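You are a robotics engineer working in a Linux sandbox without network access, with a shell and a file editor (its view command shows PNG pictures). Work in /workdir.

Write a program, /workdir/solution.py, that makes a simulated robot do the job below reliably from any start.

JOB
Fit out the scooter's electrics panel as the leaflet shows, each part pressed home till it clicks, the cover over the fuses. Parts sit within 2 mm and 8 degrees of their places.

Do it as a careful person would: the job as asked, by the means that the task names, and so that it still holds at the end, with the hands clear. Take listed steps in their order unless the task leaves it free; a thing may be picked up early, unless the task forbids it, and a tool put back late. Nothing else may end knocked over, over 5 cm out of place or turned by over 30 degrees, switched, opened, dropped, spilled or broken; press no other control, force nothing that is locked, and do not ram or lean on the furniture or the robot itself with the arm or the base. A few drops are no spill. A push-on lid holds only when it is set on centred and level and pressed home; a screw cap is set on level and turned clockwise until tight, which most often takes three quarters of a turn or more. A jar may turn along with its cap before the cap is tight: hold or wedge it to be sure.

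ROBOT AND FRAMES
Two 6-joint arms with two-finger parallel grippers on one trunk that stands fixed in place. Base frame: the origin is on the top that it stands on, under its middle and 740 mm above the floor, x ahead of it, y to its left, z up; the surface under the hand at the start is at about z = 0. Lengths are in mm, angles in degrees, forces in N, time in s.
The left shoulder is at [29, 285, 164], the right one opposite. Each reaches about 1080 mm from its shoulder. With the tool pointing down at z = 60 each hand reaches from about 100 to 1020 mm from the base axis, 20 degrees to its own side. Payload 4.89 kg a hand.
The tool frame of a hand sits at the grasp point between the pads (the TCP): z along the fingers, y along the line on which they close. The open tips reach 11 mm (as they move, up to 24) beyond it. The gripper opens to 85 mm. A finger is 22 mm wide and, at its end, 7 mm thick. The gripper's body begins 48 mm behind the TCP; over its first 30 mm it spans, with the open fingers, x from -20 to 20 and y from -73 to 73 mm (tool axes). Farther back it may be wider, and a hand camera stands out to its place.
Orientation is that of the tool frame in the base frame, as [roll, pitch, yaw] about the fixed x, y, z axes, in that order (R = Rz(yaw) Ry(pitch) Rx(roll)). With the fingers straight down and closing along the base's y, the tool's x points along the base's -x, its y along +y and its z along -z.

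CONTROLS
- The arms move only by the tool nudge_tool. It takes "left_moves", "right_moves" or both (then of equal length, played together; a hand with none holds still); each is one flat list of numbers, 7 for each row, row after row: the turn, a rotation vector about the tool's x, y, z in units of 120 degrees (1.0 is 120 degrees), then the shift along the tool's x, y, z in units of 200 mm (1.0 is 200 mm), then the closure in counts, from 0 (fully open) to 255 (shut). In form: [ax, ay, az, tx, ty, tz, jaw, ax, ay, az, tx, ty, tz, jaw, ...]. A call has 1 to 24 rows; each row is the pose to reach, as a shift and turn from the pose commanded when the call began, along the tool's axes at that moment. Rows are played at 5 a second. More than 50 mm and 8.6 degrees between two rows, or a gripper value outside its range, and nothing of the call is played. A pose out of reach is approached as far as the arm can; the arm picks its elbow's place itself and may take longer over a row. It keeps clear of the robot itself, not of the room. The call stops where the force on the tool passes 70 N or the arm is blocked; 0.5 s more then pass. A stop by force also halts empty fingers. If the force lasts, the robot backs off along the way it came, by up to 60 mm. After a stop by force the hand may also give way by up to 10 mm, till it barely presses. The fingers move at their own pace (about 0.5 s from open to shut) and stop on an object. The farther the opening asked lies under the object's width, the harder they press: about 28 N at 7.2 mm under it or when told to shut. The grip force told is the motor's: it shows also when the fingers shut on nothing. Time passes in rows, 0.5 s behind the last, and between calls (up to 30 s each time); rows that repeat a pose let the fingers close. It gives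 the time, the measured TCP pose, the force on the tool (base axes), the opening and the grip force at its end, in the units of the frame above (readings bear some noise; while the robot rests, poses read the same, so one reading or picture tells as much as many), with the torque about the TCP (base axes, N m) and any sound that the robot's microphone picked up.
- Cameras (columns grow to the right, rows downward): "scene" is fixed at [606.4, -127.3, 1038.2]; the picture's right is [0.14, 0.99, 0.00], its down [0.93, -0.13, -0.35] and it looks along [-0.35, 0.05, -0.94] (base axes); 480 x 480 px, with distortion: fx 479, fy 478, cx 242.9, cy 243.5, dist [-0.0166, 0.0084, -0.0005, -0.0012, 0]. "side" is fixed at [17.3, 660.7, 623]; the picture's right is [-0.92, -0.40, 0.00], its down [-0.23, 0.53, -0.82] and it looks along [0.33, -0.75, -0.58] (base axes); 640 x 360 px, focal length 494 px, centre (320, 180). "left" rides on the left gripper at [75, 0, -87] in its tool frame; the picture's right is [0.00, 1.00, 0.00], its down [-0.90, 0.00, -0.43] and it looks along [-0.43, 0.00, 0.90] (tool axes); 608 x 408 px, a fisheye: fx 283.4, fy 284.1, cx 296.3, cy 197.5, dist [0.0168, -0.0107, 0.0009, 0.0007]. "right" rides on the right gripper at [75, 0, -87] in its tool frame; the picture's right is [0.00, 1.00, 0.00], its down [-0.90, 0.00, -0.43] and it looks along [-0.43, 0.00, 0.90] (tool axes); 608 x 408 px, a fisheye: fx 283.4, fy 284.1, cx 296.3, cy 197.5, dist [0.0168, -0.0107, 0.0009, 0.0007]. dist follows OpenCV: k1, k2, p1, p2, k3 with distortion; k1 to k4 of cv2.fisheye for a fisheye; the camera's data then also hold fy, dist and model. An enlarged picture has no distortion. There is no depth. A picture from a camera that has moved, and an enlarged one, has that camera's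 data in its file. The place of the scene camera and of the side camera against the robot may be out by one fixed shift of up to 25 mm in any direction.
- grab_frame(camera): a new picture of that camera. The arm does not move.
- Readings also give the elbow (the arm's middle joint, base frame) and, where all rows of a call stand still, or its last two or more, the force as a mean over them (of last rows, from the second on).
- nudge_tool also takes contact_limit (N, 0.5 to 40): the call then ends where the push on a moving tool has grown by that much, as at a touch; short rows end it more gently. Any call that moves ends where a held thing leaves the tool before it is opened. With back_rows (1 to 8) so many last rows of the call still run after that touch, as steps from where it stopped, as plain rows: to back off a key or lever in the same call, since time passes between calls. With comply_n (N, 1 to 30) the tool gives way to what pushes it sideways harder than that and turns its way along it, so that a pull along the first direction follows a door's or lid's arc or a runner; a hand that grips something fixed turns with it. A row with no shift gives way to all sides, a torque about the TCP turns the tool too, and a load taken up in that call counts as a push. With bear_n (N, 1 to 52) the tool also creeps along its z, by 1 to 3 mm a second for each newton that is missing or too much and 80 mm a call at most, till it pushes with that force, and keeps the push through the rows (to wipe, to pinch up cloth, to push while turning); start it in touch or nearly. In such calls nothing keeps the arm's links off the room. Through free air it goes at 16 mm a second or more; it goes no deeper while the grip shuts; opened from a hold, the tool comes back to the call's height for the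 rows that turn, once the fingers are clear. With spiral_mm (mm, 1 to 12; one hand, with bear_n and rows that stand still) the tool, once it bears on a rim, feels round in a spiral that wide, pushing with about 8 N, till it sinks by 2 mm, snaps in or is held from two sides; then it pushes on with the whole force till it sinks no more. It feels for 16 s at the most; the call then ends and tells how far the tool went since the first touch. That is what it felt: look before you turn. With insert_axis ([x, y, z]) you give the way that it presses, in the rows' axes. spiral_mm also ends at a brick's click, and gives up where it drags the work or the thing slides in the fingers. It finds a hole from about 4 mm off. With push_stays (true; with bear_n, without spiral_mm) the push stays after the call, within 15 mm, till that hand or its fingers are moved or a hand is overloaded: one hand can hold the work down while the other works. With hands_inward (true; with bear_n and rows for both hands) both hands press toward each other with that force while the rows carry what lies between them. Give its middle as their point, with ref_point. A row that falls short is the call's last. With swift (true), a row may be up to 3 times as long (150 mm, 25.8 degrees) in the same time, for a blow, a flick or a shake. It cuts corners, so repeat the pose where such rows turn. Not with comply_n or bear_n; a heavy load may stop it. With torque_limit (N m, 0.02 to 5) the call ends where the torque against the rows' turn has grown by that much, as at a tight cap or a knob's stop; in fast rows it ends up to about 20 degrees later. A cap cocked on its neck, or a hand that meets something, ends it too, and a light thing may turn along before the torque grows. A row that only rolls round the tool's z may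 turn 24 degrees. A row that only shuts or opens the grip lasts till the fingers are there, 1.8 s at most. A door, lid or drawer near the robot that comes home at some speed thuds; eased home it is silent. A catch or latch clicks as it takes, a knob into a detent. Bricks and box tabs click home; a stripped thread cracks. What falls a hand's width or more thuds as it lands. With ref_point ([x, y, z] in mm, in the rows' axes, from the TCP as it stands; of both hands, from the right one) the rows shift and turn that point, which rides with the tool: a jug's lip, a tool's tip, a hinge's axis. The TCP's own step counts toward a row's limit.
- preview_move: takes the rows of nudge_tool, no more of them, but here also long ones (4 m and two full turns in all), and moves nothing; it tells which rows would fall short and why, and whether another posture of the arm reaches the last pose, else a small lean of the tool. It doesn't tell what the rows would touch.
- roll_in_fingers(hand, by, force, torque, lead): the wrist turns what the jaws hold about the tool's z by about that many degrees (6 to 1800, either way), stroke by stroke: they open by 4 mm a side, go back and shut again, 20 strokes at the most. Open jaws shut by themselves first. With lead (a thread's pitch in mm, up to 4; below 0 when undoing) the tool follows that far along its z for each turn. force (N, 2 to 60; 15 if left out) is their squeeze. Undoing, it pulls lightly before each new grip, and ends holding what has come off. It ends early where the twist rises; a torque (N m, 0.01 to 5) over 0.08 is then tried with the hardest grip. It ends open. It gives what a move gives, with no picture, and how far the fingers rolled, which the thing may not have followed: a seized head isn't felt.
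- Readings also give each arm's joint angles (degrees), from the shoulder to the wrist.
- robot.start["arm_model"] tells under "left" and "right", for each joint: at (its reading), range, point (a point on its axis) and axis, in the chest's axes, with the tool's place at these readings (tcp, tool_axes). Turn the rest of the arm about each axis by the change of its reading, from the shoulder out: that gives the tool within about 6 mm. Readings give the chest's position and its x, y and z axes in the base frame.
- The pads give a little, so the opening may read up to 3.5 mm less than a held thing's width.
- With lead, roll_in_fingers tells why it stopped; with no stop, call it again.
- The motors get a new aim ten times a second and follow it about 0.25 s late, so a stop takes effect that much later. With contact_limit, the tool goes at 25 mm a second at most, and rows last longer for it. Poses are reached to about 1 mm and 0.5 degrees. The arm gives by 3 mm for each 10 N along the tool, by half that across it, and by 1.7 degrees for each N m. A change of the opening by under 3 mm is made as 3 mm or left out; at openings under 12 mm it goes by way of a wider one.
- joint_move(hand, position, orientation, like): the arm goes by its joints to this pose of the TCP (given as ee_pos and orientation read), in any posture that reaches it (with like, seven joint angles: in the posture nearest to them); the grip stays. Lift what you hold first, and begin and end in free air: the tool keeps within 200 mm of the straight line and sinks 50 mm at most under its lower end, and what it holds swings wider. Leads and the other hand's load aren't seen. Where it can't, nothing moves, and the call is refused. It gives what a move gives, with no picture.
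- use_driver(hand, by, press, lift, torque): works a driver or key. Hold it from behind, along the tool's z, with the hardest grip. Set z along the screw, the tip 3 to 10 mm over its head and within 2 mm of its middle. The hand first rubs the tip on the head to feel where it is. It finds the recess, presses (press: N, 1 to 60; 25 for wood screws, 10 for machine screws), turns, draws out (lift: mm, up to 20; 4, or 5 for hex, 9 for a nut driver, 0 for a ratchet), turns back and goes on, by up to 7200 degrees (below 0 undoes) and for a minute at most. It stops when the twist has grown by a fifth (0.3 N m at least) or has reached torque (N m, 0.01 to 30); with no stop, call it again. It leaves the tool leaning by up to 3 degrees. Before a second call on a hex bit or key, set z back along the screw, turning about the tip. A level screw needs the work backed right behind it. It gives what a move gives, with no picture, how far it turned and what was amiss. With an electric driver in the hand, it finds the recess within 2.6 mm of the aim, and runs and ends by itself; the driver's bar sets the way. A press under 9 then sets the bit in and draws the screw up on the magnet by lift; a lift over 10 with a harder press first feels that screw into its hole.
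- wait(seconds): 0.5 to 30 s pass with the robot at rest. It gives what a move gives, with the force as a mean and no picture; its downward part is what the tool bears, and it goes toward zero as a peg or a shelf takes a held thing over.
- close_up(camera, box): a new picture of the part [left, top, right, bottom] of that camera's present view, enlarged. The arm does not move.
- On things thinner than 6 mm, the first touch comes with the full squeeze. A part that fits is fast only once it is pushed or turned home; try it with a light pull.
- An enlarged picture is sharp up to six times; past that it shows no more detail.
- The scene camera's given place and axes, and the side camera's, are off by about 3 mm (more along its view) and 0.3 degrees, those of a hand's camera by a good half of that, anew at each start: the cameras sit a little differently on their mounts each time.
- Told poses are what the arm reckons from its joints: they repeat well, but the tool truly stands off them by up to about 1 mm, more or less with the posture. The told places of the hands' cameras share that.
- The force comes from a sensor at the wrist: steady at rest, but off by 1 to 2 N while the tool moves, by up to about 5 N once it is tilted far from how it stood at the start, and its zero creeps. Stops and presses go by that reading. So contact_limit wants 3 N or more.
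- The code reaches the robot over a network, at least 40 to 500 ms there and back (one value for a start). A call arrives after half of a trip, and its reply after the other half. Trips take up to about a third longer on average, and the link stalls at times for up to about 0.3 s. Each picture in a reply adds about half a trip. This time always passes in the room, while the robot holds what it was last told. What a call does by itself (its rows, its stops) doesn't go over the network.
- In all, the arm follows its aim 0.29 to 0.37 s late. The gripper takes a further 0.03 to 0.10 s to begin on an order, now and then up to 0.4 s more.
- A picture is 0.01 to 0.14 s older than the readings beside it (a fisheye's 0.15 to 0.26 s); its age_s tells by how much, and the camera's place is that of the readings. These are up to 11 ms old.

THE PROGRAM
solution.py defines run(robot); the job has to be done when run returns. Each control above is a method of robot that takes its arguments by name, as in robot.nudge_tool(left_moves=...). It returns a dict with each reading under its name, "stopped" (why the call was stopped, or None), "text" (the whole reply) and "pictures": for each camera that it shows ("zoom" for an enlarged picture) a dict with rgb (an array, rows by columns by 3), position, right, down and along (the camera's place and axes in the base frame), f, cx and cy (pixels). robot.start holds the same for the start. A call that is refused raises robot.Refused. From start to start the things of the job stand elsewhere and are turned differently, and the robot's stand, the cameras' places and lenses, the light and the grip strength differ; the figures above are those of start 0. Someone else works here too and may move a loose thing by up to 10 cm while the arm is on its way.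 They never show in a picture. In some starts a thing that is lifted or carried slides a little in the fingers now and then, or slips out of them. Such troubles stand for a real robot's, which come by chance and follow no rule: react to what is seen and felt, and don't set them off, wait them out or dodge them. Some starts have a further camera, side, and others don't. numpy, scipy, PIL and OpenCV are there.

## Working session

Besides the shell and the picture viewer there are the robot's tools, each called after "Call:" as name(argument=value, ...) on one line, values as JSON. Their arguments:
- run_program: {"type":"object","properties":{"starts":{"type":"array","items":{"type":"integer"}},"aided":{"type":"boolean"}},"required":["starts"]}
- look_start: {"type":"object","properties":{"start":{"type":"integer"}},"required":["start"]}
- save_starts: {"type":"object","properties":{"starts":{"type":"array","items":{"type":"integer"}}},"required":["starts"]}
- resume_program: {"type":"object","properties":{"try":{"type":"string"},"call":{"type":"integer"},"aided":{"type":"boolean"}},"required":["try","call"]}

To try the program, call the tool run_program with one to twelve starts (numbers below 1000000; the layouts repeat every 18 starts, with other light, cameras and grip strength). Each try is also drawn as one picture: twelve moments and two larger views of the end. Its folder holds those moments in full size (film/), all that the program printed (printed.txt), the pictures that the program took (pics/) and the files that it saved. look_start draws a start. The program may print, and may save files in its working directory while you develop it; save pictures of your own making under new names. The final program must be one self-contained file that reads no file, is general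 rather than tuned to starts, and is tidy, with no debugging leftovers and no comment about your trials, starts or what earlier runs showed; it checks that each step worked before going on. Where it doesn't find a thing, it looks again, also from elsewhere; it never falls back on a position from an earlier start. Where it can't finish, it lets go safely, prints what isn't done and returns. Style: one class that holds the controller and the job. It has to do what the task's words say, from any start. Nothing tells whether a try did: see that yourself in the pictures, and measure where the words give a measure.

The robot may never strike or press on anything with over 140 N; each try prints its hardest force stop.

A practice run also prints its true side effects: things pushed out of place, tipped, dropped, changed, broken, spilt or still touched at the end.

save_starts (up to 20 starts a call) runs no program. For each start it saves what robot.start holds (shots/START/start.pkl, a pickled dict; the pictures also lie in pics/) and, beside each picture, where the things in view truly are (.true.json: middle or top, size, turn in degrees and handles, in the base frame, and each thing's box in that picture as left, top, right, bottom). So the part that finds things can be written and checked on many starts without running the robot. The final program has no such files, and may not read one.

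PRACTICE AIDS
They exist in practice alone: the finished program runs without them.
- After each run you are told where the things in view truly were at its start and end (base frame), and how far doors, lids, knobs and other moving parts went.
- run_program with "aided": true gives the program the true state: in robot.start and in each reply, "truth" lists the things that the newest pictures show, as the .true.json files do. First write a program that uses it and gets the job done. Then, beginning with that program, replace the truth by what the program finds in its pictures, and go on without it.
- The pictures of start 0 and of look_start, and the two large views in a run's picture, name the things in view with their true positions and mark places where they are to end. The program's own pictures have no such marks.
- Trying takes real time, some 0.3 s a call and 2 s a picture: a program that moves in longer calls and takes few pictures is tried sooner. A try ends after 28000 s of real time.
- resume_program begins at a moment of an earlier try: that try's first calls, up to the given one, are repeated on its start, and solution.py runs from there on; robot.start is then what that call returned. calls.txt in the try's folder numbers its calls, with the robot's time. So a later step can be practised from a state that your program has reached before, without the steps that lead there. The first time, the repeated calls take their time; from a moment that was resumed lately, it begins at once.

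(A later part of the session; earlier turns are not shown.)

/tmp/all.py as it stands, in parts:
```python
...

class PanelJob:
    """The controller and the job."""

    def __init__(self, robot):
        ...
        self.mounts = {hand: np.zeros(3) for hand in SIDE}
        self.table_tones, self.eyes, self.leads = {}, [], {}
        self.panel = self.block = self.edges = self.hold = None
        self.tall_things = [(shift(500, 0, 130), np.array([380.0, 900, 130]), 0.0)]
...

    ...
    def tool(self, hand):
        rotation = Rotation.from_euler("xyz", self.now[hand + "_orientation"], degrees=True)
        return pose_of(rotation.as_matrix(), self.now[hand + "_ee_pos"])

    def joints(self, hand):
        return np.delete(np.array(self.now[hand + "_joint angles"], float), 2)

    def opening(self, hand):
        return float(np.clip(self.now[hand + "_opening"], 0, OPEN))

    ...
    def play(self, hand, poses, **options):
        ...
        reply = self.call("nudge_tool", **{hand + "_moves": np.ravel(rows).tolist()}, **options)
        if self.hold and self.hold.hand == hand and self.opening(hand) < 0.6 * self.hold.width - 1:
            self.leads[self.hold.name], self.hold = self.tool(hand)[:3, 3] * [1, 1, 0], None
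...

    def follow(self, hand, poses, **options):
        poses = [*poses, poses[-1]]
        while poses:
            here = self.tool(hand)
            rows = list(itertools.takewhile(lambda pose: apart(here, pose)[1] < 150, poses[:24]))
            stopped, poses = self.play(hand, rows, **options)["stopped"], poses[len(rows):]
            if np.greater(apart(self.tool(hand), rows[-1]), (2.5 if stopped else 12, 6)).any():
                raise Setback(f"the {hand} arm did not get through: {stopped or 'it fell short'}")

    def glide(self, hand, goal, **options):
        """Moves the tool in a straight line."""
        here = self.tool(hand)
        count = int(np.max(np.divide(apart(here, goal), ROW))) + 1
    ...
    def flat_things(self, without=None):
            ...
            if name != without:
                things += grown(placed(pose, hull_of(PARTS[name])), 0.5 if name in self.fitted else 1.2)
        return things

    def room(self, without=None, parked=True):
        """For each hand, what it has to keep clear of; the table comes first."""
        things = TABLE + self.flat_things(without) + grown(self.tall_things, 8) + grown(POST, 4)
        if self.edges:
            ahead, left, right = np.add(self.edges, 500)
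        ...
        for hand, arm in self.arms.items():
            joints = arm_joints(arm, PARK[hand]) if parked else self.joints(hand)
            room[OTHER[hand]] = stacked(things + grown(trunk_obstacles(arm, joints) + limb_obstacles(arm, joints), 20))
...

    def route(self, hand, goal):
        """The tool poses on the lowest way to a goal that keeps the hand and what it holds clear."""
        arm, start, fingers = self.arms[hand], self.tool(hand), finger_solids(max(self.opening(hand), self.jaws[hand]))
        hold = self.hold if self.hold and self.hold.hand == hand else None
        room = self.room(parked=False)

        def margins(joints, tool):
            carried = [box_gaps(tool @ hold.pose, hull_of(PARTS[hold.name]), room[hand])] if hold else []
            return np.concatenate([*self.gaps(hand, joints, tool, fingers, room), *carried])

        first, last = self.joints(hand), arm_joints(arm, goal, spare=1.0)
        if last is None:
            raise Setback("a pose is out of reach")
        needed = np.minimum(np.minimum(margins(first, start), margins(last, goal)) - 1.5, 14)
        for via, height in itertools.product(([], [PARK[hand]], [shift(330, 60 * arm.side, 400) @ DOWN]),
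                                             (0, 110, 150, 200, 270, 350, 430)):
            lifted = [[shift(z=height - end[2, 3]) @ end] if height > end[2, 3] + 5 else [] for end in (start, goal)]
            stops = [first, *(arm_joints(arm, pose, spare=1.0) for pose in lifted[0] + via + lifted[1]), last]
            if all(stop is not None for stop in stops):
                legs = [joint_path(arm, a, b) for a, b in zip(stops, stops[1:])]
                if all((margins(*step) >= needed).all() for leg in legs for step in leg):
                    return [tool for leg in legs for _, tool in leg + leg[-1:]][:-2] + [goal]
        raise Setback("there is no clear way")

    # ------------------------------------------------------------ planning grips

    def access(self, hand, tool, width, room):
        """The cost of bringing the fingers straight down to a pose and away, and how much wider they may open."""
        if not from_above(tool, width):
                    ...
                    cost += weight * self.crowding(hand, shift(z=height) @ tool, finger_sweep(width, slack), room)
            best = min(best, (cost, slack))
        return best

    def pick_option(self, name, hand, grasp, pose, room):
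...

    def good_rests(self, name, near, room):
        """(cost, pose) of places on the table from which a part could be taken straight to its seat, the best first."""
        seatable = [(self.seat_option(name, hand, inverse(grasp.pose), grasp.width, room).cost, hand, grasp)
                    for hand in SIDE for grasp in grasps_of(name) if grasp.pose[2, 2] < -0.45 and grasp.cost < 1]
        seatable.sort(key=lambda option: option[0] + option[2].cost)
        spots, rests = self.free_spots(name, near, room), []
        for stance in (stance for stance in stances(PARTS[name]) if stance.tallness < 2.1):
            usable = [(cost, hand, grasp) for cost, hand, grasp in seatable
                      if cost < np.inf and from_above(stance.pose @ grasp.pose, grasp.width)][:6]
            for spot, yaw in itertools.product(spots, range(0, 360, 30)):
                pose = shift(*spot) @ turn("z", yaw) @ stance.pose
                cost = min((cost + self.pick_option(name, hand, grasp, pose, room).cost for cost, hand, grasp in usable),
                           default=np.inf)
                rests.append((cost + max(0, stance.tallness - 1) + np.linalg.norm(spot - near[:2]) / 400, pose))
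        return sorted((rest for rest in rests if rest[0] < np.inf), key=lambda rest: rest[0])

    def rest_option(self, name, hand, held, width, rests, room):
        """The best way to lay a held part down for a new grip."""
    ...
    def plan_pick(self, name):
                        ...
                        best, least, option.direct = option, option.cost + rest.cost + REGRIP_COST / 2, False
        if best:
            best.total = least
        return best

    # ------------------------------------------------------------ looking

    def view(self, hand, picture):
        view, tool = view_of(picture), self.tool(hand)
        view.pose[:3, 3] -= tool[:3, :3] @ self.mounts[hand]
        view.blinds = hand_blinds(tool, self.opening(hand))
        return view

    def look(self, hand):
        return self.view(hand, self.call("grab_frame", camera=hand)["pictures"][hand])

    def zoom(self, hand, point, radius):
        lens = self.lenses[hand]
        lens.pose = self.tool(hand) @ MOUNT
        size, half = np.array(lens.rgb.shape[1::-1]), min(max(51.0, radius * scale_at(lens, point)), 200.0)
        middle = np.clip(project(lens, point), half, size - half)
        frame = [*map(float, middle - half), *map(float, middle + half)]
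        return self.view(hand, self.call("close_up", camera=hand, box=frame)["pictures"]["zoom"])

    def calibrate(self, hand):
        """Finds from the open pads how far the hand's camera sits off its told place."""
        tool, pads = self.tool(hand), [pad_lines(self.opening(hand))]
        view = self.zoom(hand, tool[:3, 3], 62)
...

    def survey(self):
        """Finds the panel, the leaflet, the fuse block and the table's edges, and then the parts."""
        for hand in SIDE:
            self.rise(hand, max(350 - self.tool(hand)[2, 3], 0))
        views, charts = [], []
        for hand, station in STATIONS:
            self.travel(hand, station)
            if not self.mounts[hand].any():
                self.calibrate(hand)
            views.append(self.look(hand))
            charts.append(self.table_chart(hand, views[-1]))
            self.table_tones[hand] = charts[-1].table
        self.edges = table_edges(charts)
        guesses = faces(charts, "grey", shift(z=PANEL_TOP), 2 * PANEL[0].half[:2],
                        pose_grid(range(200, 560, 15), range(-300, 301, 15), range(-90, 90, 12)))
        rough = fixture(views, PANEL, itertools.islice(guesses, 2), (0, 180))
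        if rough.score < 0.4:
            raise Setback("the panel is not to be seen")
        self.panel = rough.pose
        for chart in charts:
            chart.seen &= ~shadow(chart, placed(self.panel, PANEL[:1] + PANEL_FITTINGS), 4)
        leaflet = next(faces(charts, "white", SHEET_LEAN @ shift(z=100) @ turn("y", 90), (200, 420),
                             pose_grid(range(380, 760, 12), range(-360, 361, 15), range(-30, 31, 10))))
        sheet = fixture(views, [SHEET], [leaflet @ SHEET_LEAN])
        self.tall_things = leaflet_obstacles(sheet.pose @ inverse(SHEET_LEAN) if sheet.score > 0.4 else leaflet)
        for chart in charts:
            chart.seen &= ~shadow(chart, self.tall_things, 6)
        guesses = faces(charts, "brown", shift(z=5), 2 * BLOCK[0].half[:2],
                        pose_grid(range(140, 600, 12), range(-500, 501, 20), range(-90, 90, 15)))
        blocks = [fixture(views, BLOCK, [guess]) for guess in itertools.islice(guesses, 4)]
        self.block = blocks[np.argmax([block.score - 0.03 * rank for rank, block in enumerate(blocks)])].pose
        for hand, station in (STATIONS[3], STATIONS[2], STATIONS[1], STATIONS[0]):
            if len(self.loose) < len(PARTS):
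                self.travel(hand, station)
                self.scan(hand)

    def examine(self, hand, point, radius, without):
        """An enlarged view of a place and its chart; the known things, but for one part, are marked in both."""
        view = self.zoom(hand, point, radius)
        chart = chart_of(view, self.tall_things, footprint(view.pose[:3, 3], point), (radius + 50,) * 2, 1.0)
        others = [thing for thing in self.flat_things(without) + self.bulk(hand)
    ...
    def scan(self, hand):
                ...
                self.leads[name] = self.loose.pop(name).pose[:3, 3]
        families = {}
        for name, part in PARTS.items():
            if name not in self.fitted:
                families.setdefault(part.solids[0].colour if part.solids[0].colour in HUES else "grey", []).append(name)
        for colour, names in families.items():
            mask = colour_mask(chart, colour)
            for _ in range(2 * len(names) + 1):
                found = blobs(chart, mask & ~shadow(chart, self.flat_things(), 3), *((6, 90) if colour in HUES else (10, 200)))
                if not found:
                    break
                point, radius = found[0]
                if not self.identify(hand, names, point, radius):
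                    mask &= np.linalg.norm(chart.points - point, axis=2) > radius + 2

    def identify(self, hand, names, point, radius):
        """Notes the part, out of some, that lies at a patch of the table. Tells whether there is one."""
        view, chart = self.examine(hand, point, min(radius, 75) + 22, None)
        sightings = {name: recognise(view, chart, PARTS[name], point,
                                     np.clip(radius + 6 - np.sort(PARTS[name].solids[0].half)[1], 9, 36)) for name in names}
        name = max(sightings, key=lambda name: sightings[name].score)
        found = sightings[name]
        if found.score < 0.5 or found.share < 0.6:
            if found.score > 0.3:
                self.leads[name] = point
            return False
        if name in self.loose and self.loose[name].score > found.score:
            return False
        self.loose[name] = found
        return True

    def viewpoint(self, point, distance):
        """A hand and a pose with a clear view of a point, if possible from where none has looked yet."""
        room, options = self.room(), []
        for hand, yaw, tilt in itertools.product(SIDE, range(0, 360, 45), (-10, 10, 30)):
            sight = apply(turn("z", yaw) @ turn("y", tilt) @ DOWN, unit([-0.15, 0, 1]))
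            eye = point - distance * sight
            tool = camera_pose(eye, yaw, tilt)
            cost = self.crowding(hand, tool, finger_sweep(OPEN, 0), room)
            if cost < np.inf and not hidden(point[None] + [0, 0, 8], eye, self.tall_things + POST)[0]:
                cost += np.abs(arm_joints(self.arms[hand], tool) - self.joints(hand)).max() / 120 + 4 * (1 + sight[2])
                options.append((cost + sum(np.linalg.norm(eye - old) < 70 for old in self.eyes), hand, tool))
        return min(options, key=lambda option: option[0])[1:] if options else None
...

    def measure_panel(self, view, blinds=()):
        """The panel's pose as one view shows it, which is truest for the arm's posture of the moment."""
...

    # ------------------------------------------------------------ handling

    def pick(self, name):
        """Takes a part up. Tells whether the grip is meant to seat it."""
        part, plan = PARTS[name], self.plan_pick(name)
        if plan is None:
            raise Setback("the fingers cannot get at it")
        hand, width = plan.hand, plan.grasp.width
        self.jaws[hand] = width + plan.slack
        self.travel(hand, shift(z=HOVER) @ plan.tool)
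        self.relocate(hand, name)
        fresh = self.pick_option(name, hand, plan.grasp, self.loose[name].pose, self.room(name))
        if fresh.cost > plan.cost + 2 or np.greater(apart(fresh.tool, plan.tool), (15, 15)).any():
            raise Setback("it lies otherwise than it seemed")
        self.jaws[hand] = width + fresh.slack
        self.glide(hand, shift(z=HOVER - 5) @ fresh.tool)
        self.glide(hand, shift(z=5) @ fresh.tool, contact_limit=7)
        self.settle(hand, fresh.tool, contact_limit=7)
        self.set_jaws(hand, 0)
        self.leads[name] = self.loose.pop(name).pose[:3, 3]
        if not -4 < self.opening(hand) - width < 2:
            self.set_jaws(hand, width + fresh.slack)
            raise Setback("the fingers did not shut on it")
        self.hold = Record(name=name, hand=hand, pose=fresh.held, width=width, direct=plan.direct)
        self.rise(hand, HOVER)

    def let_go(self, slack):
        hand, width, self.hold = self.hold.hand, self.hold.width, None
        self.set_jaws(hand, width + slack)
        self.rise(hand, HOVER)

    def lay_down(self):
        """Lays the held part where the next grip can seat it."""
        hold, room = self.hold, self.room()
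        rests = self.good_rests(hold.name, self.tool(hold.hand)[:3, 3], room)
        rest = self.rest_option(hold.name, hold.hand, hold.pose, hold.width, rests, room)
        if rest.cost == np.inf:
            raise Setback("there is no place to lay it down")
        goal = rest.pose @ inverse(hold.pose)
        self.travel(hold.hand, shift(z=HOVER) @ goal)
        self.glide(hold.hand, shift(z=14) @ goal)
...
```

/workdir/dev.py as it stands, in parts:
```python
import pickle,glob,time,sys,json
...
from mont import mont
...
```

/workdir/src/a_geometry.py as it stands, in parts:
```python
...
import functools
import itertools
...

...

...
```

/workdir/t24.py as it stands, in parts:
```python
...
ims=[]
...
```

View /workdir/v/m.png

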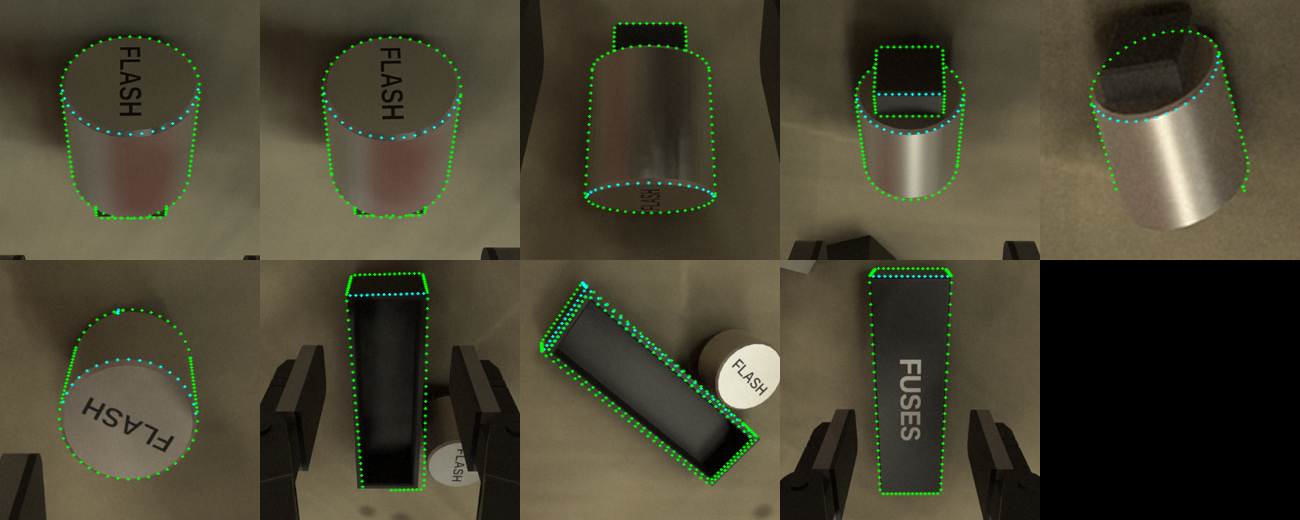

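```bash
cd /workdir && cat > ed.py <<'E'
def sub(f,a,b):
    s=open(f).read(); assert a in s,(f,a); open(f,'w').write(s.replace(a,b))
def cut(f,a,b,new):
    s=open(f).read(); i=s.index(a); j=s.index(b,i) if b else len(s); open(f,'w').write(s[:i]+new+s[j:])
A,B,C,D,E_,F,G,H=['/workdir/src/'+n+'.py' for n in 'a_geometry b_camera c_fit d_plan e_grasp f_job g_look h_work'.split()]
E
python3 - <<'E'
from ed import *
sub(A,'box((29, 111, 0))','box((28, 110, 0))')
sub(D,'letters = inside & (light > np.median(light[inside]) + 0.45)','letters = inside & (cv2.morphologyEx(light, cv2.MORPH_TOPHAT, disc(chart, 4.5)) > 0.4)')

# ---- job: moving and planning
sub(F,'''        self.table_tones, self.eyes, self.leads = {}, [], {}
''','''        self.table_tones, self.eyes, self.leads, self.shunned = {}, [], {}, []
''')
cut(F,'        if self.hold and self.hold.hand == hand and self.opening','    def follow','''        if self.hold and self.hold.hand == hand and self.opening(hand) < 3:
            self.leads[self.hold.name], self.hold = self.tool(hand)[:3, 3] * [1, 1, 0], None
            raise Setback("it has left the fingers")
        return reply

''')
cut(F,'    def follow','    def glide','''    def follow(self, hand, poses, **options):
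        poses = [*poses, poses[-1]]
        while poses:
            here = self.tool(hand)
            rows = list(itertools.takewhile(lambda pose: apart(here, pose)[1] < 150, poses[:24]))
            stopped, poses = self.play(hand, rows, **options)["stopped"], poses[len(rows):]
            if np.greater(apart(self.tool(hand), rows[-1]), (2.5 if stopped else 12, 6)).any():
                self.play(hand, [self.tool(hand)] * 3)
                self.shunned.append((hand, rows[-1]))
                raise Setback(f"the {hand} arm did not get through")

''')
cut(F,'    def room(','        if self.edges:','''    def room(self, without=None, travelling=False):
        """For each hand, what it has to keep clear of; the table comes first."""
        things = TABLE + self.flat_things(without) + grown(self.tall_things, 8) + grown(POST, 4)
        if travelling:
            things += grown(TABLE, 28)
''')
sub(F,'joints = arm_joints(arm, PARK[hand]) if parked else self.joints(hand)','joints = self.joints(hand) if travelling else arm_joints(arm, PARK[hand])')
cut(F,'    def route','    # ------------------------------------------------------------ planning','''    def route(self, hand, goal):
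        """The tool poses on the lowest way to a goal that keeps the hand and what it holds clear."""
        arm, start, fingers = self.arms[hand], self.tool(hand), finger_solids(max(self.opening(hand), self.jaws[hand]))
        hold = self.hold if self.hold and self.hold.hand == hand else None
        room = self.room(travelling=True)

        def margins(joints, tool):
            carried = [box_gaps(tool @ hold.pose, hull_of(PARTS[hold.name]), room[hand])] if hold else []
            return np.concatenate([*self.gaps(hand, joints, tool, fingers, room), *carried])

        first, last = self.joints(hand), arm_joints(arm, goal, spare=1.0)
        if last is not None:
            at_ends = np.minimum(margins(first, start), margins(last, goal)) - 1.5
            for spare, (out, into), via, height in itertools.product(
                    (14, 3), itertools.product((0, 90), repeat=2), (None, *WAYPOINTS[hand]), HEIGHTS):
                ends = start @ shift(z=-out), goal @ shift(z=-into)
                lifted = [shift(z=max(height - end[2, 3], 0)) @ end for end in ends]
                stops = [arm_joints(arm, pose, spare=1.0) for pose in (ends[0], lifted[0], via, lifted[1], ends[1])
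                         if pose is not None and pose is not start and apart(pose, start)[0] > 5]
                if all(stop is not None for stop in stops):
                    stops = [first, *stops, last]
                    legs = [joint_path(arm, a, b) for a, b in zip(stops, stops[1:]) if np.abs(a - b).max() > 0.01]
                    if all((margins(*step) >= np.minimum(at_ends, spare)).all() for leg in legs for step in leg):
                        return [tool for leg in legs for _, tool in leg + leg[-1:]][:-2] + [goal]
        self.shunned.append((hand, goal))
        raise Setback("there is no clear way")

''')
sub(F,'''            best = min(best, (cost, slack))
        return best
''','''            best = min(best, (cost, slack))
        return best[0] + self.dislike(hand, tool), best[1]
''')
sub(F,'''    def access(self''','''    def dislike(self, hand, tool):
        """The cost that a pose has from the failures at it or above it."""
        return SHUNNED_COST * sum(side == hand and np.linalg.norm(pose[:2, 3] - tool[:2, 3]) < 25
                                  and apart(pose, tool)[1] < 12 for side, pose in self.shunned)

    def access(self''')
cut(F,'    def good_rests','    def rest_option','''    def good_rests(self, name, near, room):
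        """(cost, pose) of places on the table; the best are those from which a part can go straight to its seat."""
        seatable = [(self.seat_option(name, hand, inverse(grasp.pose), grasp.width, room).cost, hand, grasp)
                    for hand in SIDE for grasp in grasps_of(name) if grasp.pose[2, 2] < -0.45 and grasp.cost < 1]
        seatable.sort(key=lambda option: option[0] + option[2].cost)
        spots, rests = self.free_spots(name, near, room), []
        for stance in stances(PARTS[name]):
            usable = [(cost, hand, grasp) for cost, hand, grasp in seatable
                      if cost < np.inf and from_above(stance.pose @ grasp.pose, grasp.width)][:6]
            for spot, yaw in itertools.product(spots, range(0, 360, 30)):
                pose = shift(*spot) @ turn("z", yaw) @ stance.pose
                cost = min([DEAD_END_COST] + [cost + self.pick_option(name, hand, grasp, pose, room).cost
                                              for cost, hand, grasp in usable])
                rests.append((cost + max(0, stance.tallness - 1) ** 1.5 + np.linalg.norm(spot - near[:2]) / 400, pose))
        return sorted(rests, key=lambda rest: rest[0])

''')
sub(F,'''        if best:
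            best.total = least
        return best
''','''        if best:
            best.total = least
        return best

    def plan_drag(self, name):
        """A hand, a pose with its shut finger tips on top of a part, and a way along which to draw it into the open."""
        part, pose, room, options = PARTS[name], self.loose[name].pose, self.room(name), []
        top = np.array([*middle_of(part, pose)[:2], bounds(part.solids, pose)[1][2]])

        def gaps(way):
            return np.min([box_gaps(shift(*way) @ pose, hull_of(part), stack)[1:] for stack in room.values()], axis=0)

        ways = [(-min(gaps(way).min(), 40) / 8 - way @ unit([330, 0, 0] - top) / 50, way)
                for way in (55 * turn("z", angle)[:3, 0] for angle in range(0, 360, 20))
                if all((gaps(share * way) >= np.minimum(gaps(0 * way), 3) - 1).all() for share in (0.1, 0.3, 0.6, 1))]
        for hand, yaw, tilt in itertools.product(SIDE, range(0, 360, 20), (0, -25, 25, -50, 50)):
            tool = (shift(*top) @ turn("z", yaw) @ turn("y", tilt) @ DOWN
                    @ shift(np.sign(tilt) * -PAD_WIDTH / 2, 0, -tip_reach(0)))
            cost = abs(tilt) / 40 + self.dislike(hand, tool)
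            cost += sum(self.crowding(hand, shift(z=z) @ tool, finger_sweep(0, 0), room) for z in (0, HOVER))
            if cost < np.inf:
                options += [(cost + merit + self.crowding(hand, shift(*way) @ tool, finger_sweep(0, 0), room), hand, tool, way)
                            for merit, way in ways]
        cost, *plan = min(options, key=lambda option: option[0], default=[np.inf])
        return plan if cost < np.inf else None
''')
sub(E_,'''

@functools.cache
def grasps_of''','''WAYPOINTS = {hand: (PARK[hand], shift(330, side * 60, 400) @ DOWN) for hand, side in SIDE.items()}
HEIGHTS = (0, 110, 150, 200, 270, 350, 430)


@functools.cache
def grasps_of''')

# ---- looking
cut(G,'    def survey','    def examine','''    def survey(self):
        """Finds the panel, the leaflet, the fuse block and the table's edges, and then the parts."""
        for hand in SIDE:
            self.rise(hand, max(350 - self.tool(hand)[2, 3], 0))
        views, charts = [], []
        for aside in (0, -70, 70):
            for hand, station in STATIONS:
                self.travel(hand, shift(aside) @ station)
                if not self.mounts[hand].any():
                    self.calibrate(hand)
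                views.append(self.look(hand))
                charts.append(self.table_chart(hand, views[-1]))
                self.table_tones[hand] = charts[-1].table
            guesses = faces(charts, "grey", shift(z=PANEL_TOP), 2 * PANEL[0].half[:2],
                            pose_grid(range(200, 560, 15), range(-300, 301, 15), range(-90, 90, 12)))
            panel = fixture(views, PANEL, itertools.islice(guesses, 2), (0, 180))
            if panel.score > 0.4:
                break
        else:
            raise Setback("the panel is not to be seen")
        self.panel = panel.pose
        for chart in charts:
            chart.seen &= ~shadow(chart, placed(self.panel, PANEL[:1] + PANEL_FITTINGS), 4)
        leaflet = next(faces(charts, "white", SHEET_LEAN @ shift(z=100) @ turn("y", 90), (200, 420),
                             pose_grid(range(380, 760, 12), range(-360, 361, 15), range(-30, 31, 10))))
        sheet = fixture(views, [SHEET], [leaflet @ SHEET_LEAN])
        self.tall_things = leaflet_obstacles(sheet.pose @ inverse(SHEET_LEAN) if sheet.score > 0.4 else leaflet)
        for chart in charts:
            chart.seen &= ~shadow(chart, self.tall_things, 6)
        self.edges = table_edges(charts)
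        guesses = faces(charts, "brown", shift(z=5), 2 * BLOCK[0].half[:2],
                        pose_grid(range(140, 600, 12), range(-500, 501, 20), range(-90, 90, 15)))
        blocks = [fixture(views, BLOCK, [guess]) for guess in itertools.islice(guesses, 4)]
        self.block = blocks[np.argmax([block.score - 0.03 * rank for rank, block in enumerate(blocks)])].pose
        for hand, station in reversed(STATIONS):
            if len(self.loose) < len(PARTS):
                self.travel(hand, station)
                self.scan(hand)

''')
cut(G,'        families = {}','    def measure_panel','''        for name, part in PARTS.items():
            names = [other for other in family_of(name) if other not in self.fitted]
            if names[:1] == [name]:
                colour = part.solids[0].colour
                mask, sizes = colour_mask(chart, colour), (6, 90) if colour in HUES else (10, 200)
                for _ in range(2 * len(names) + 1):
                    for point, radius in blobs(chart, mask & ~shadow(chart, self.flat_things(), 3), *sizes)[:1]:
                        if not self.identify(hand, names, point, radius):
                            mask &= np.linalg.norm(chart.points - point, axis=2) > radius + 2

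    def identify(self, hand, names, point, radius):
        """Notes the part, out of some, that lies at a patch of the table. Tells whether there is one."""
        view, chart = self.examine(hand, point, min(radius, 75) + 22, None)
        sightings = {name: recognise(view, chart, PARTS[name], point,
                                     np.clip(radius + 6 - np.sort(PARTS[name].solids[0].half)[1], 9, 36)) for name in names}
        name = max(sightings, key=lambda name: sightings[name].score)
        found = sightings[name]
        if found.score < 0.5 or found.share < 0.6:
            if found.score > 0.3 and name not in self.loose:
                self.leads.setdefault(name, point)
            return False
        if name in self.loose and self.loose[name].score > found.score:
            return False
        found.pose, found.sure = by_lettering(view, PARTS[name], found.pose), found.score > 0.8 and "fuse" == PARTS[name].kind
        self.loose[name] = found
        return True

    def viewpoint(self, point, distance, sights=((0, 0, -1),)):
        """A hand and a pose with a clear view of a point along one of `sights`, best from where none has looked yet."""
        room, options = self.room(), []
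        for hand, yaw, tilt in itertools.product(SIDE, range(0, 360, 30), (-35, -10, 5, 20, 35)):
            sight = apply(turn("z", yaw) @ turn("y", tilt) @ DOWN, unit([-0.15, 0, 1]))
            eye = point - distance * sight
            tool = camera_pose(eye, yaw, tilt)
            cost = self.crowding(hand, tool, finger_sweep(OPEN, 0), room) + self.dislike(hand, tool)
            if cost < np.inf and not hidden(point[None] + [0, 0, 8], eye, self.tall_things + POST + self.trunks(hand, tool))[0]:
                cost += (np.abs(arm_joints(self.arms[hand], tool) - self.joints(hand)).max() / 200
                         + 4 * np.linalg.norm(np.subtract(sights, sight), axis=1).min() + max(0, -SIDE[hand] * point[1]) / 250)
                options.append((cost + sum(np.linalg.norm(eye - old) < 30 for old in self.eyes), hand, tool))
        return min(options, key=lambda option: option[0])[1:] if options else None

    def trunks(self, hand, tool):
        """The bases and upper arms of both sides while one hand is at a pose."""
        return [piece for side, arm in self.arms.items()
                for piece in trunk_obstacles(arm, arm_joints(arm, tool if side == hand else PARK[side]))]

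    def lookouts(self, name):
        """Yields the places from which to look for a part, the likeliest first."""
        for place in [*STATIONS, *itertools.product((180, 480), (0, -280, 280, -480, 480))]:
            if name in self.leads:
                yield self.viewpoint(self.leads.pop(name), 290)
            yield place if place[0] in SIDE else self.viewpoint(np.array([*place, 0.0]), 330)

    def go_and_look(self, hand, pose):
        self.jaws[hand] = OPEN
        self.travel(hand, pose)
        if self.opening(hand) < OPEN - 5:
            self.set_jaws(hand, OPEN)

    def find(self, name):
        for lookout in filter(None, self.lookouts(name)):
            with contextlib.suppress(Setback):
                self.go_and_look(*lookout)
                self.scan(lookout[0])
            if name in self.loose:
                return
        raise Lost("it is not to be seen")

    def inspect(self, name):
        """Makes sure from close by which way round a part lies: from straight above, or at a slant for the cover."""
        part, pose = PARTS[name], self.loose[name].pose
        middle, sights = middle_of(part, pose), [(0, 0, -1)]
        if part.kind == "cover":
            sights = [apply(turn("z", bearing(pose[:3, 1])) @ turn("x", tilt), sights[0]) for tilt in (-27, 27)]
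        lookout = self.viewpoint(middle, 200, sights)
        if lookout:
            self.go_and_look(*lookout)
            self.eyes.append(apply(lookout[1], CAMERA))
            del self.loose[name]
            rivals = [other for other in family_of(name) if other not in self.fitted]
            self.identify(lookout[0], rivals, middle, part.solids[0].half.max() + 10)
            if name not in self.loose:
                self.leads[name] = middle
                raise Setback("it is not where it was")
        self.loose[name].sure = True

    def track(self, hand, name):
        """Measures, from just above it, where a part lies now."""
        part, known = PARTS[name], self.loose[name].pose
        middle = middle_of(part, known)
        view, chart = self.examine(hand, middle, np.linalg.norm(part.solids[0].half) + 22, name)
        guesses = sweep(view, part.solids, [about(middle, turn("z", yaw)) @ known for yaw in (0, -4, 4)], 7, 0.8)
        found = max((rested(view, chart, part, pose) for pose in [known, *guesses]),
                    key=lambda result: result.score + result.edges)
        if found.score < 0.5 and found.edges < 0.5:
            self.leads[name] = self.loose.pop(name).pose[:3, 3]
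            raise Setback("it is not where it was")
        leaning = fit(view, part.solids, found.pose, [2, 2, 2, 8, 8, 3], reach=1.5)
        if leaning.score > found.edges + 0.1 and np.linalg.norm(leaning.pose[2, :3] - found.pose[2, :3]) > 0.07:
            sight = middle - view.pose[:3, 3]
            found.pose = shift(*sight * -bounds(part.solids, leaning.pose)[0][2] / sight[2]) @ leaning.pose
        found.pose, found.sure = by_lettering(view, part, found.pose), True
        self.loose[name] = found

    def measure_hold(self):
        """Finds how the held part sits in the fingers. A shift along the line of sight hardly shows."""
        hold, tool = self.hold, self.tool(self.hold.hand)
        part, pose = PARTS[hold.name], tool @ hold.pose
        middle, across = middle_of(part, pose), tool[:3, 1]
        view = self.zoom(hold.hand, middle, np.linalg.norm(part.solids[0].half) + 16)
        aside, results = unit(np.cross(across, middle - view.pose[:3, 3])), []
        axes = pose_of(np.array([aside, across, np.cross(aside, across)]).T)
        for slide, pitch in itertools.product((0, -4, 4, -8, 8), (0, -10, 10)):
            start = shift(*slide * aside) @ about(middle, spin(pitch * across)) @ pose
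            found = fit(view, part.solids, start, [2, 1, 0.25, 0.3, 1.5, 0.3], axes)
            if part.solids[0].round:
                found = fit(view, part.solids, found.pose, [0, 0, 0, 0, 0, 5], found.pose, reach=1.5)
            results.append((found.score - 0.1 * bool(slide) - 0.12 * bool(pitch), found))
        found = max(results, key=lambda result: result[0])[1]
        if found.score > 0.3:
            hold.pose = inverse(tool) @ by_lettering(view, part, found.pose)
        return found

''')
cut(G,'    def measure_panel',None,'''    def measure_panel(self):
        """The panel's pose as the holding hand sees it, which is truest for the arm's posture of the moment."""
        part, pose = PARTS[self.hold.name], self.tool(self.hold.hand) @ self.hold.pose
        view = self.zoom(self.hold.hand, middle_of(part, pose) - [0, 0, 15], 75)
        blinds = placed(pose, part.solids) + [thing for name, seat in self.fitted.items()
                                              for thing in placed(self.panel @ seat, hull_of(PARTS[name]))]
        found = max((fit(view, PANEL, shift(x, y) @ self.panel, [3, 3, 0.7, 0, 0, 0.6], blinds=blinds)
                     for x, y in ((0, 0), (-2, -2), (-2, 2), (2, -2), (2, 2))), key=lambda found: found.score)
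        return found.pose if found.score > 0.3 else self.panel

    def seen_in_seat(self, hand, name):
        """Tells whether a part that has been let go shows in its seat."""
        part, pose = PARTS[name], self.panel @ self.fitted[name]
        view, _ = self.examine(hand, middle_of(part, pose), np.linalg.norm(part.solids[0].half) + 16, name)
        found = fit(view, hull_of(part)[:1] if part.kind == "fuse" else part.solids, pose, [2, 2, 1, 0, 0, 2])
        return found.share < 0.3 or found.score > 0.0
''')
sub(A,'import functools\n','import contextlib\nimport functools\n')
sub(F,'''class PanelJob:''','''class Lost(Setback):
    """A part is nowhere to be seen."""


class PanelJob:''')
open(H,'w').write('''
    # ------------------------------------------------------------ handling

    def approach(self, name):
        """Brings open fingers over a part. Gives the way to take it, or None where there is none."""
        for _ in range(4):
            plan = self.plan_pick(name)
            if plan is None:
                return None
            self.jaws[plan.hand] = plan.grasp.width + plan.slack
            self.travel(plan.hand, shift(z=HOVER) @ plan.tool)
            self.track(plan.hand, name)
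            fresh = self.pick_option(name, plan.hand, plan.grasp, self.loose[name].pose, self.room(name))
            if fresh.cost < plan.cost + 3 and np.less(apart(fresh.tool, plan.tool), 15).all():
                fresh.direct = plan.direct
                return fresh
        raise Setback("it lies otherwise than it seemed")

    def pick(self, name, plan):
        hand, width = plan.hand, plan.grasp.width
        self.jaws[hand] = width + plan.slack
        self.glide(hand, shift(z=HOVER - 5) @ plan.tool)
        self.loose[name].sure = False
        self.glide(hand, shift(z=5) @ plan.tool, contact_limit=7)
        self.settle(hand, plan.tool, contact_limit=7)
        self.set_jaws(hand, 0)
        self.leads[name] = self.loose.pop(name).pose[:3, 3]
        if not -4 < self.opening(hand) - width < 2:
            self.shunned.append((hand, plan.tool))
            self.set_jaws(hand, width + plan.slack)
            raise Setback("the fingers did not shut on it")
        missed = (inverse(self.tool(hand)) @ plan.tool)[:3, 3] * [1, 0, 1]
        self.hold = Record(name=name, hand=hand, pose=shift(*missed) @ plan.held, width=width, direct=plan.direct)
        self.rise(hand, HOVER)
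        self.measure_hold()

    def drag(self, name):
        """Draws a part that the fingers cannot get round into the open."""
        plan = self.plan_drag(name)
        if plan is None:
            raise Lost("the fingers cannot get at it")
        hand, tool, way = plan
        self.jaws[hand] = 0
        self.travel(hand, shift(z=HOVER) @ tool)
        self.glide(hand, shift(z=8) @ tool, contact_limit=7)
        self.shunned.append((hand, tool))
        self.leads[name] = self.loose.pop(name).pose[:3, 3] + way
        self.play(hand, [shift(z=height) @ tool for height in range(6, -4, -1)], contact_limit=4)
        here = shift(z=-2) @ self.tool(hand)
        self.play(hand, [shift(*share * way) @ here for share in (0, *np.linspace(0, 1, 12))])
        self.rise(hand, HOVER)

    def let_go(self, slack):
        hand, self.hold = self.hold.hand, None
        self.set_jaws(hand, self.opening(hand) + slack)
        self.rise(hand, HOVER)

    def lay_down(self):
        """Lays the held part where the next grip can seat it."""
        hold, room, part = self.hold, self.room(), PARTS[self.hold.name]
        rests = self.good_rests(hold.name, self.tool(hold.hand)[:3, 3], room)
        rest = self.rest_option(hold.name, hold.hand, hold.pose, hold.width, rests, room)
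        if rest.cost == np.inf:
            raise Setback("there is no place to lay it down")
        self.travel(hold.hand, shift(z=HOVER) @ rest.pose @ inverse(hold.pose))
        self.measure_hold()
        goal = rest.pose @ inverse(hold.pose)
        self.glide(hold.hand, shift(z=28) @ goal)
        self.play(hold.hand, [shift(z=z) @ goal for z in (23, 18, 13, 8, 5, 3, 2, 1, 0, -1, -1)], contact_limit=5)
        self.loose[hold.name] = Record(pose=rest.pose, score=0.5, sure=part.kind == "fuse" and rest.pose[2, 2] ** 2 < 0.5)
        self.let_go(rest.slack)

    def press(self, hand, goal):
        """Pushes down to a pose and past it till something clicks, and eases off again. Tells whether it clicked."""
        free, force = np.array(self.now[hand + "_wrist_force"]), np.zeros(3)
        for step in (self.tool(hand)[2, 3] - goal[2, 3] - 5, 4.5, *[3] * 6):
            here, way = self.tool(hand), np.array([*np.clip(0.2 * force[:2], -1, 1), -step])
            reply = self.play(hand, [shift(*share * way) @ here for share in (0.34, 0.67, 1, 1)])
            force, height = self.now[hand + "_wrist_force"] - free, self.tool(hand)[2, 3] - goal[2, 3]
            clicked = "snap" in reply["text"] or "click" in reply["text"]
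            if clicked or reply["stopped"] or force[2] > 36 or (force[2] > 15 and height > SOCKET_DEPTH - 1.5):
                break
        self.play(hand, [shift(*0.15 * force[:2], max(force[2] - 2, 0) / 3.5) @ self.tool(hand)] * 2)
        return clicked

    def insert(self, seat):
        """Plugs the held part in; where it does not go in, tries beside that place."""
        hold, hand, part = self.hold, self.hold.hand, PARTS[self.hold.name]
        goal = self.panel @ seat.pose @ inverse(hold.pose)
        self.travel(hand, shift(z=SEAT_HOVER) @ goal)
        hold.direct = False
        for along, across, twist in TRIES:
            if twist and not part.solids[0].round:
                continue
            if self.measure_hold().score < 0.3 or abs(self.opening(hand) - hold.width) > 4:
                raise Setback("it has shifted in the fingers")
            place = self.measure_panel() @ seat.pose
            aside = apply(turn("z", bearing(self.tool(hand)[:3, 1])), [across, along, 0])
            goal = shift(*aside) @ place @ turn("z", twist) @ inverse(hold.pose)
            self.settle(hand, shift(z=SOCKET_DEPTH + 4) @ goal, contact_limit=7)
            if self.press(hand, goal):
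                self.fitted[hold.name] = seat.pose
                self.let_go(seat.slack)
                if not self.seen_in_seat(hand, hold.name):
                    self.leads[hold.name] = (self.panel @ self.fitted.pop(hold.name))[:3, 3]
                    raise Setback("it has not stayed in its seat")
                return
            self.rise(hand, 10)
            self.glide(hand, shift(z=SEAT_HOVER) @ goal)
        self.shunned.append((hand, goal))
        raise Setback("it does not click home")

    def recover(self):
        """Lifts a hand that has got stuck low down."""
        for hand in SIDE:
            if self.tool(hand)[2, 3] < 75:
                with contextlib.suppress(Setback):
                    self.rise(hand, 35)

    # ------------------------------------------------------------ the job

    def advance(self, name):
        """Takes the next step with a part."""
        hold = self.hold
        if hold:
            seat = self.seat_option(hold.name, hold.hand, hold.pose, hold.width, self.room())
            if hold.name == name and hold.direct and seat.cost < np.inf:
                self.insert(seat)
            else:
                self.lay_down()
        elif name not in self.loose:
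            self.find(name)
        elif not self.loose[name].sure:
            self.inspect(name)
        elif plan := self.approach(name):
            self.pick(name, plan)
        else:
            self.drag(name)

    def fit_part(self, name):
        for _ in range(30):
            try:
                self.advance(name)
            except Setback as setback:
                print(f"{name}: {setback}")
                self.recover()
                if isinstance(setback, Lost):
                    return
            if name in self.fitted:
                return

    def stand_down(self):
        """Puts away what is still held and takes both hands clear."""
        for _ in range(4):
            try:
                if self.hold:
                    self.lay_down()
                for hand in SIDE:
                    self.travel(hand, PARK[hand])
                return
            except Setback:
                self.recover()

    def run(self):
        try:
            self.survey()
        except Setback as setback:
            print(f"Nothing is done: {setback}.")
            return
        for name in [*PARTS] * 2:
            fuses_missing = any(part.kind == "fuse" and other not in self.fitted for other, part in PARTS.items())
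            if name not in self.fitted and not (PARTS[name].kind == "cover" and fuses_missing):
                self.fit_part(name)
        self.stand_down()
        for name in PARTS:
            if name not in self.fitted:
                print(f"Not done: the {name} is not fitted.")


def run(robot):
    PanelJob(robot).run()
''')
sub(F,'0.5 if name in self.fitted else 1.2)','1.5)')
E
python3 t27.py | tail -3
cat > fake.py <<'E'
from dev import *
PO={**pickle.load(open('poses_0.pkl','rb')),**pickle.load(open('poses_9.pkl','rb'))}
def tilt(T): return np.degrees(np.arccos(min(1,-T[2,2])))
class Fake(PanelJob):
    """kinematics only; perception is the truth"""
    def __init__(s,k,seed=None):
        st=pickle.load(open('shots/%d/start.pkl'%k,'rb')); super().__init__(Record(start=st)); P=PO[k]; s.out=[]; s.rows=0
        s.panel=P['panel']; s.block=P['block']; s.tall_things=leaflet_obstacles(P['leaflet']); s.edges=[s.panel[0,3]+418,s.panel[1,3]+655,645-s.panel[1,3]]
        s.true={n:P[n] for n in PARTS}
        if seed is not None:
            rng=np.random.default_rng(seed)
            for n,part in PARTS.items():
                s.loose={m:Record(pose=p) for m,p in s.true.items()}; room=s.room(n)
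                for _ in range(100):
                    S=[x for x in stances(part) if x.tallness<2.1]; c=s.true[n][:2,3]+rng.uniform(-70,70,2)
                    p=shift(*c)@turn('z',rng.uniform(0,360))@S[rng.integers(len(S))].pose
                    if c[0]>90 and min(box_gaps(p,hull_of(part),r)[1:].min() for r in room.values())>0: s.true[n]=p; break
        s.loose={n:Record(pose=p,score=1,sure=False) for n,p in s.true.items()}
    def survey(s):
        for h in SIDE: s.travel(h,PARK[h]) if 0 else s.put(h,PARK[h])
    def put(s,h,T):
        j=arm_joints(s.arms[h],T,spare=0); assert j is not None
        s.now[h+'_ee_pos']=T[:3,3]; s.now[h+'_orientation']=Rotation.from_matrix(T[:3,:3]).as_euler('xyz',degrees=True); s.now[h+'_joint angles']=np.insert(j,2,0)
    def play(s,h,poses,**o):
        here=s.tool(h)
        for a,b in zip([here,*poses],poses): assert apart(a,b)[0]<50 and apart(a,b)[1]<8.6,apart(a,b)
        s.rows+=len(poses)+5; s.put(h,poses[-1]); s.now['stopped']=None
        s.now[h+'_opening']=s.jaws[h] if s.jaws[h] or not getattr(s,'w',0) else s.w
        return s.now
    def pick(s,n,plan):
        s.w=plan.grasp.width; s.out.append('%s%s%d%s'%(plan.hand[0],'' if plan.direct else '*',round(tilt(plan.tool)),'^v'[int(plan.tool[2,0]<-.01)])); super().pick(n,plan)
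    def drag(s,n):
        p=s.plan_drag(n); s.out.append('DRAG' if p else 'NODRAG'); s.w=0; P=s.loose[n].pose; super().drag(n); s.loose[n]=Record(pose=shift(*p[2])@P,sure=False,score=1)
    def identify(s,h,names,point,r): s.loose[s.cur]=s.keep
    def inspect(s,n): s.cur=n; s.keep=s.loose[n]; super().inspect(n)
    def track(s,h,n): pass
    def measure_hold(s): return Record(score=1)
    def measure_panel(s): return s.panel
    def press(s,h,g): s.put(h,g); s.out.append('>%d%s'%(round(tilt(g)),'^v'[int(g[2,0]<-.01)])); return True
    def seen_in_seat(s,h,n): return True
    def fit_part(s,n): s.out.append('|'+(n[:3] if n!='fuse cover' else 'cov')); super().fit_part(n)
if __name__=='__main__':
    _p=print
    for a in sys.argv[1:]:
        k,*seed=map(int,a.split(':')); J=Fake(k,*seed); t0=time.time()
        print=lambda m: J.out.append('!'+m.split(': ')[-1][:24])
        J.run(); _p(a,'%.0fs sim%.0f'%(time.time()-t0,J.rows/5),' '.join(J.out).replace(' |','|').replace(' >','>'),flush=True)
E
python3 fake.py 0 1 2 3 4 5 6 7 8 > o1.txt 2>&1 & python3 fake.py 9 10 11 12 13 14 15 16 17 > o2.txt 2>&1; wait; cat o1.txt o2.txt
```

```text
009_start4 570 0.63 0.79 [386.19 314.4   24.  ] [-0.  0. -1.] 0.0
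009_start4 568 0.65 0.71 [386.16 314.86  24.  ] [ 0.  0. -1.] 0.0
009_start4 556 0.98 0.69 [451.65 368.07  -0.  ] [-0.  0.  1.] 0.0
Still running in the background as job /tmp/bash_jobs.1000/c8ad7da125c8 (pid 3903).
```

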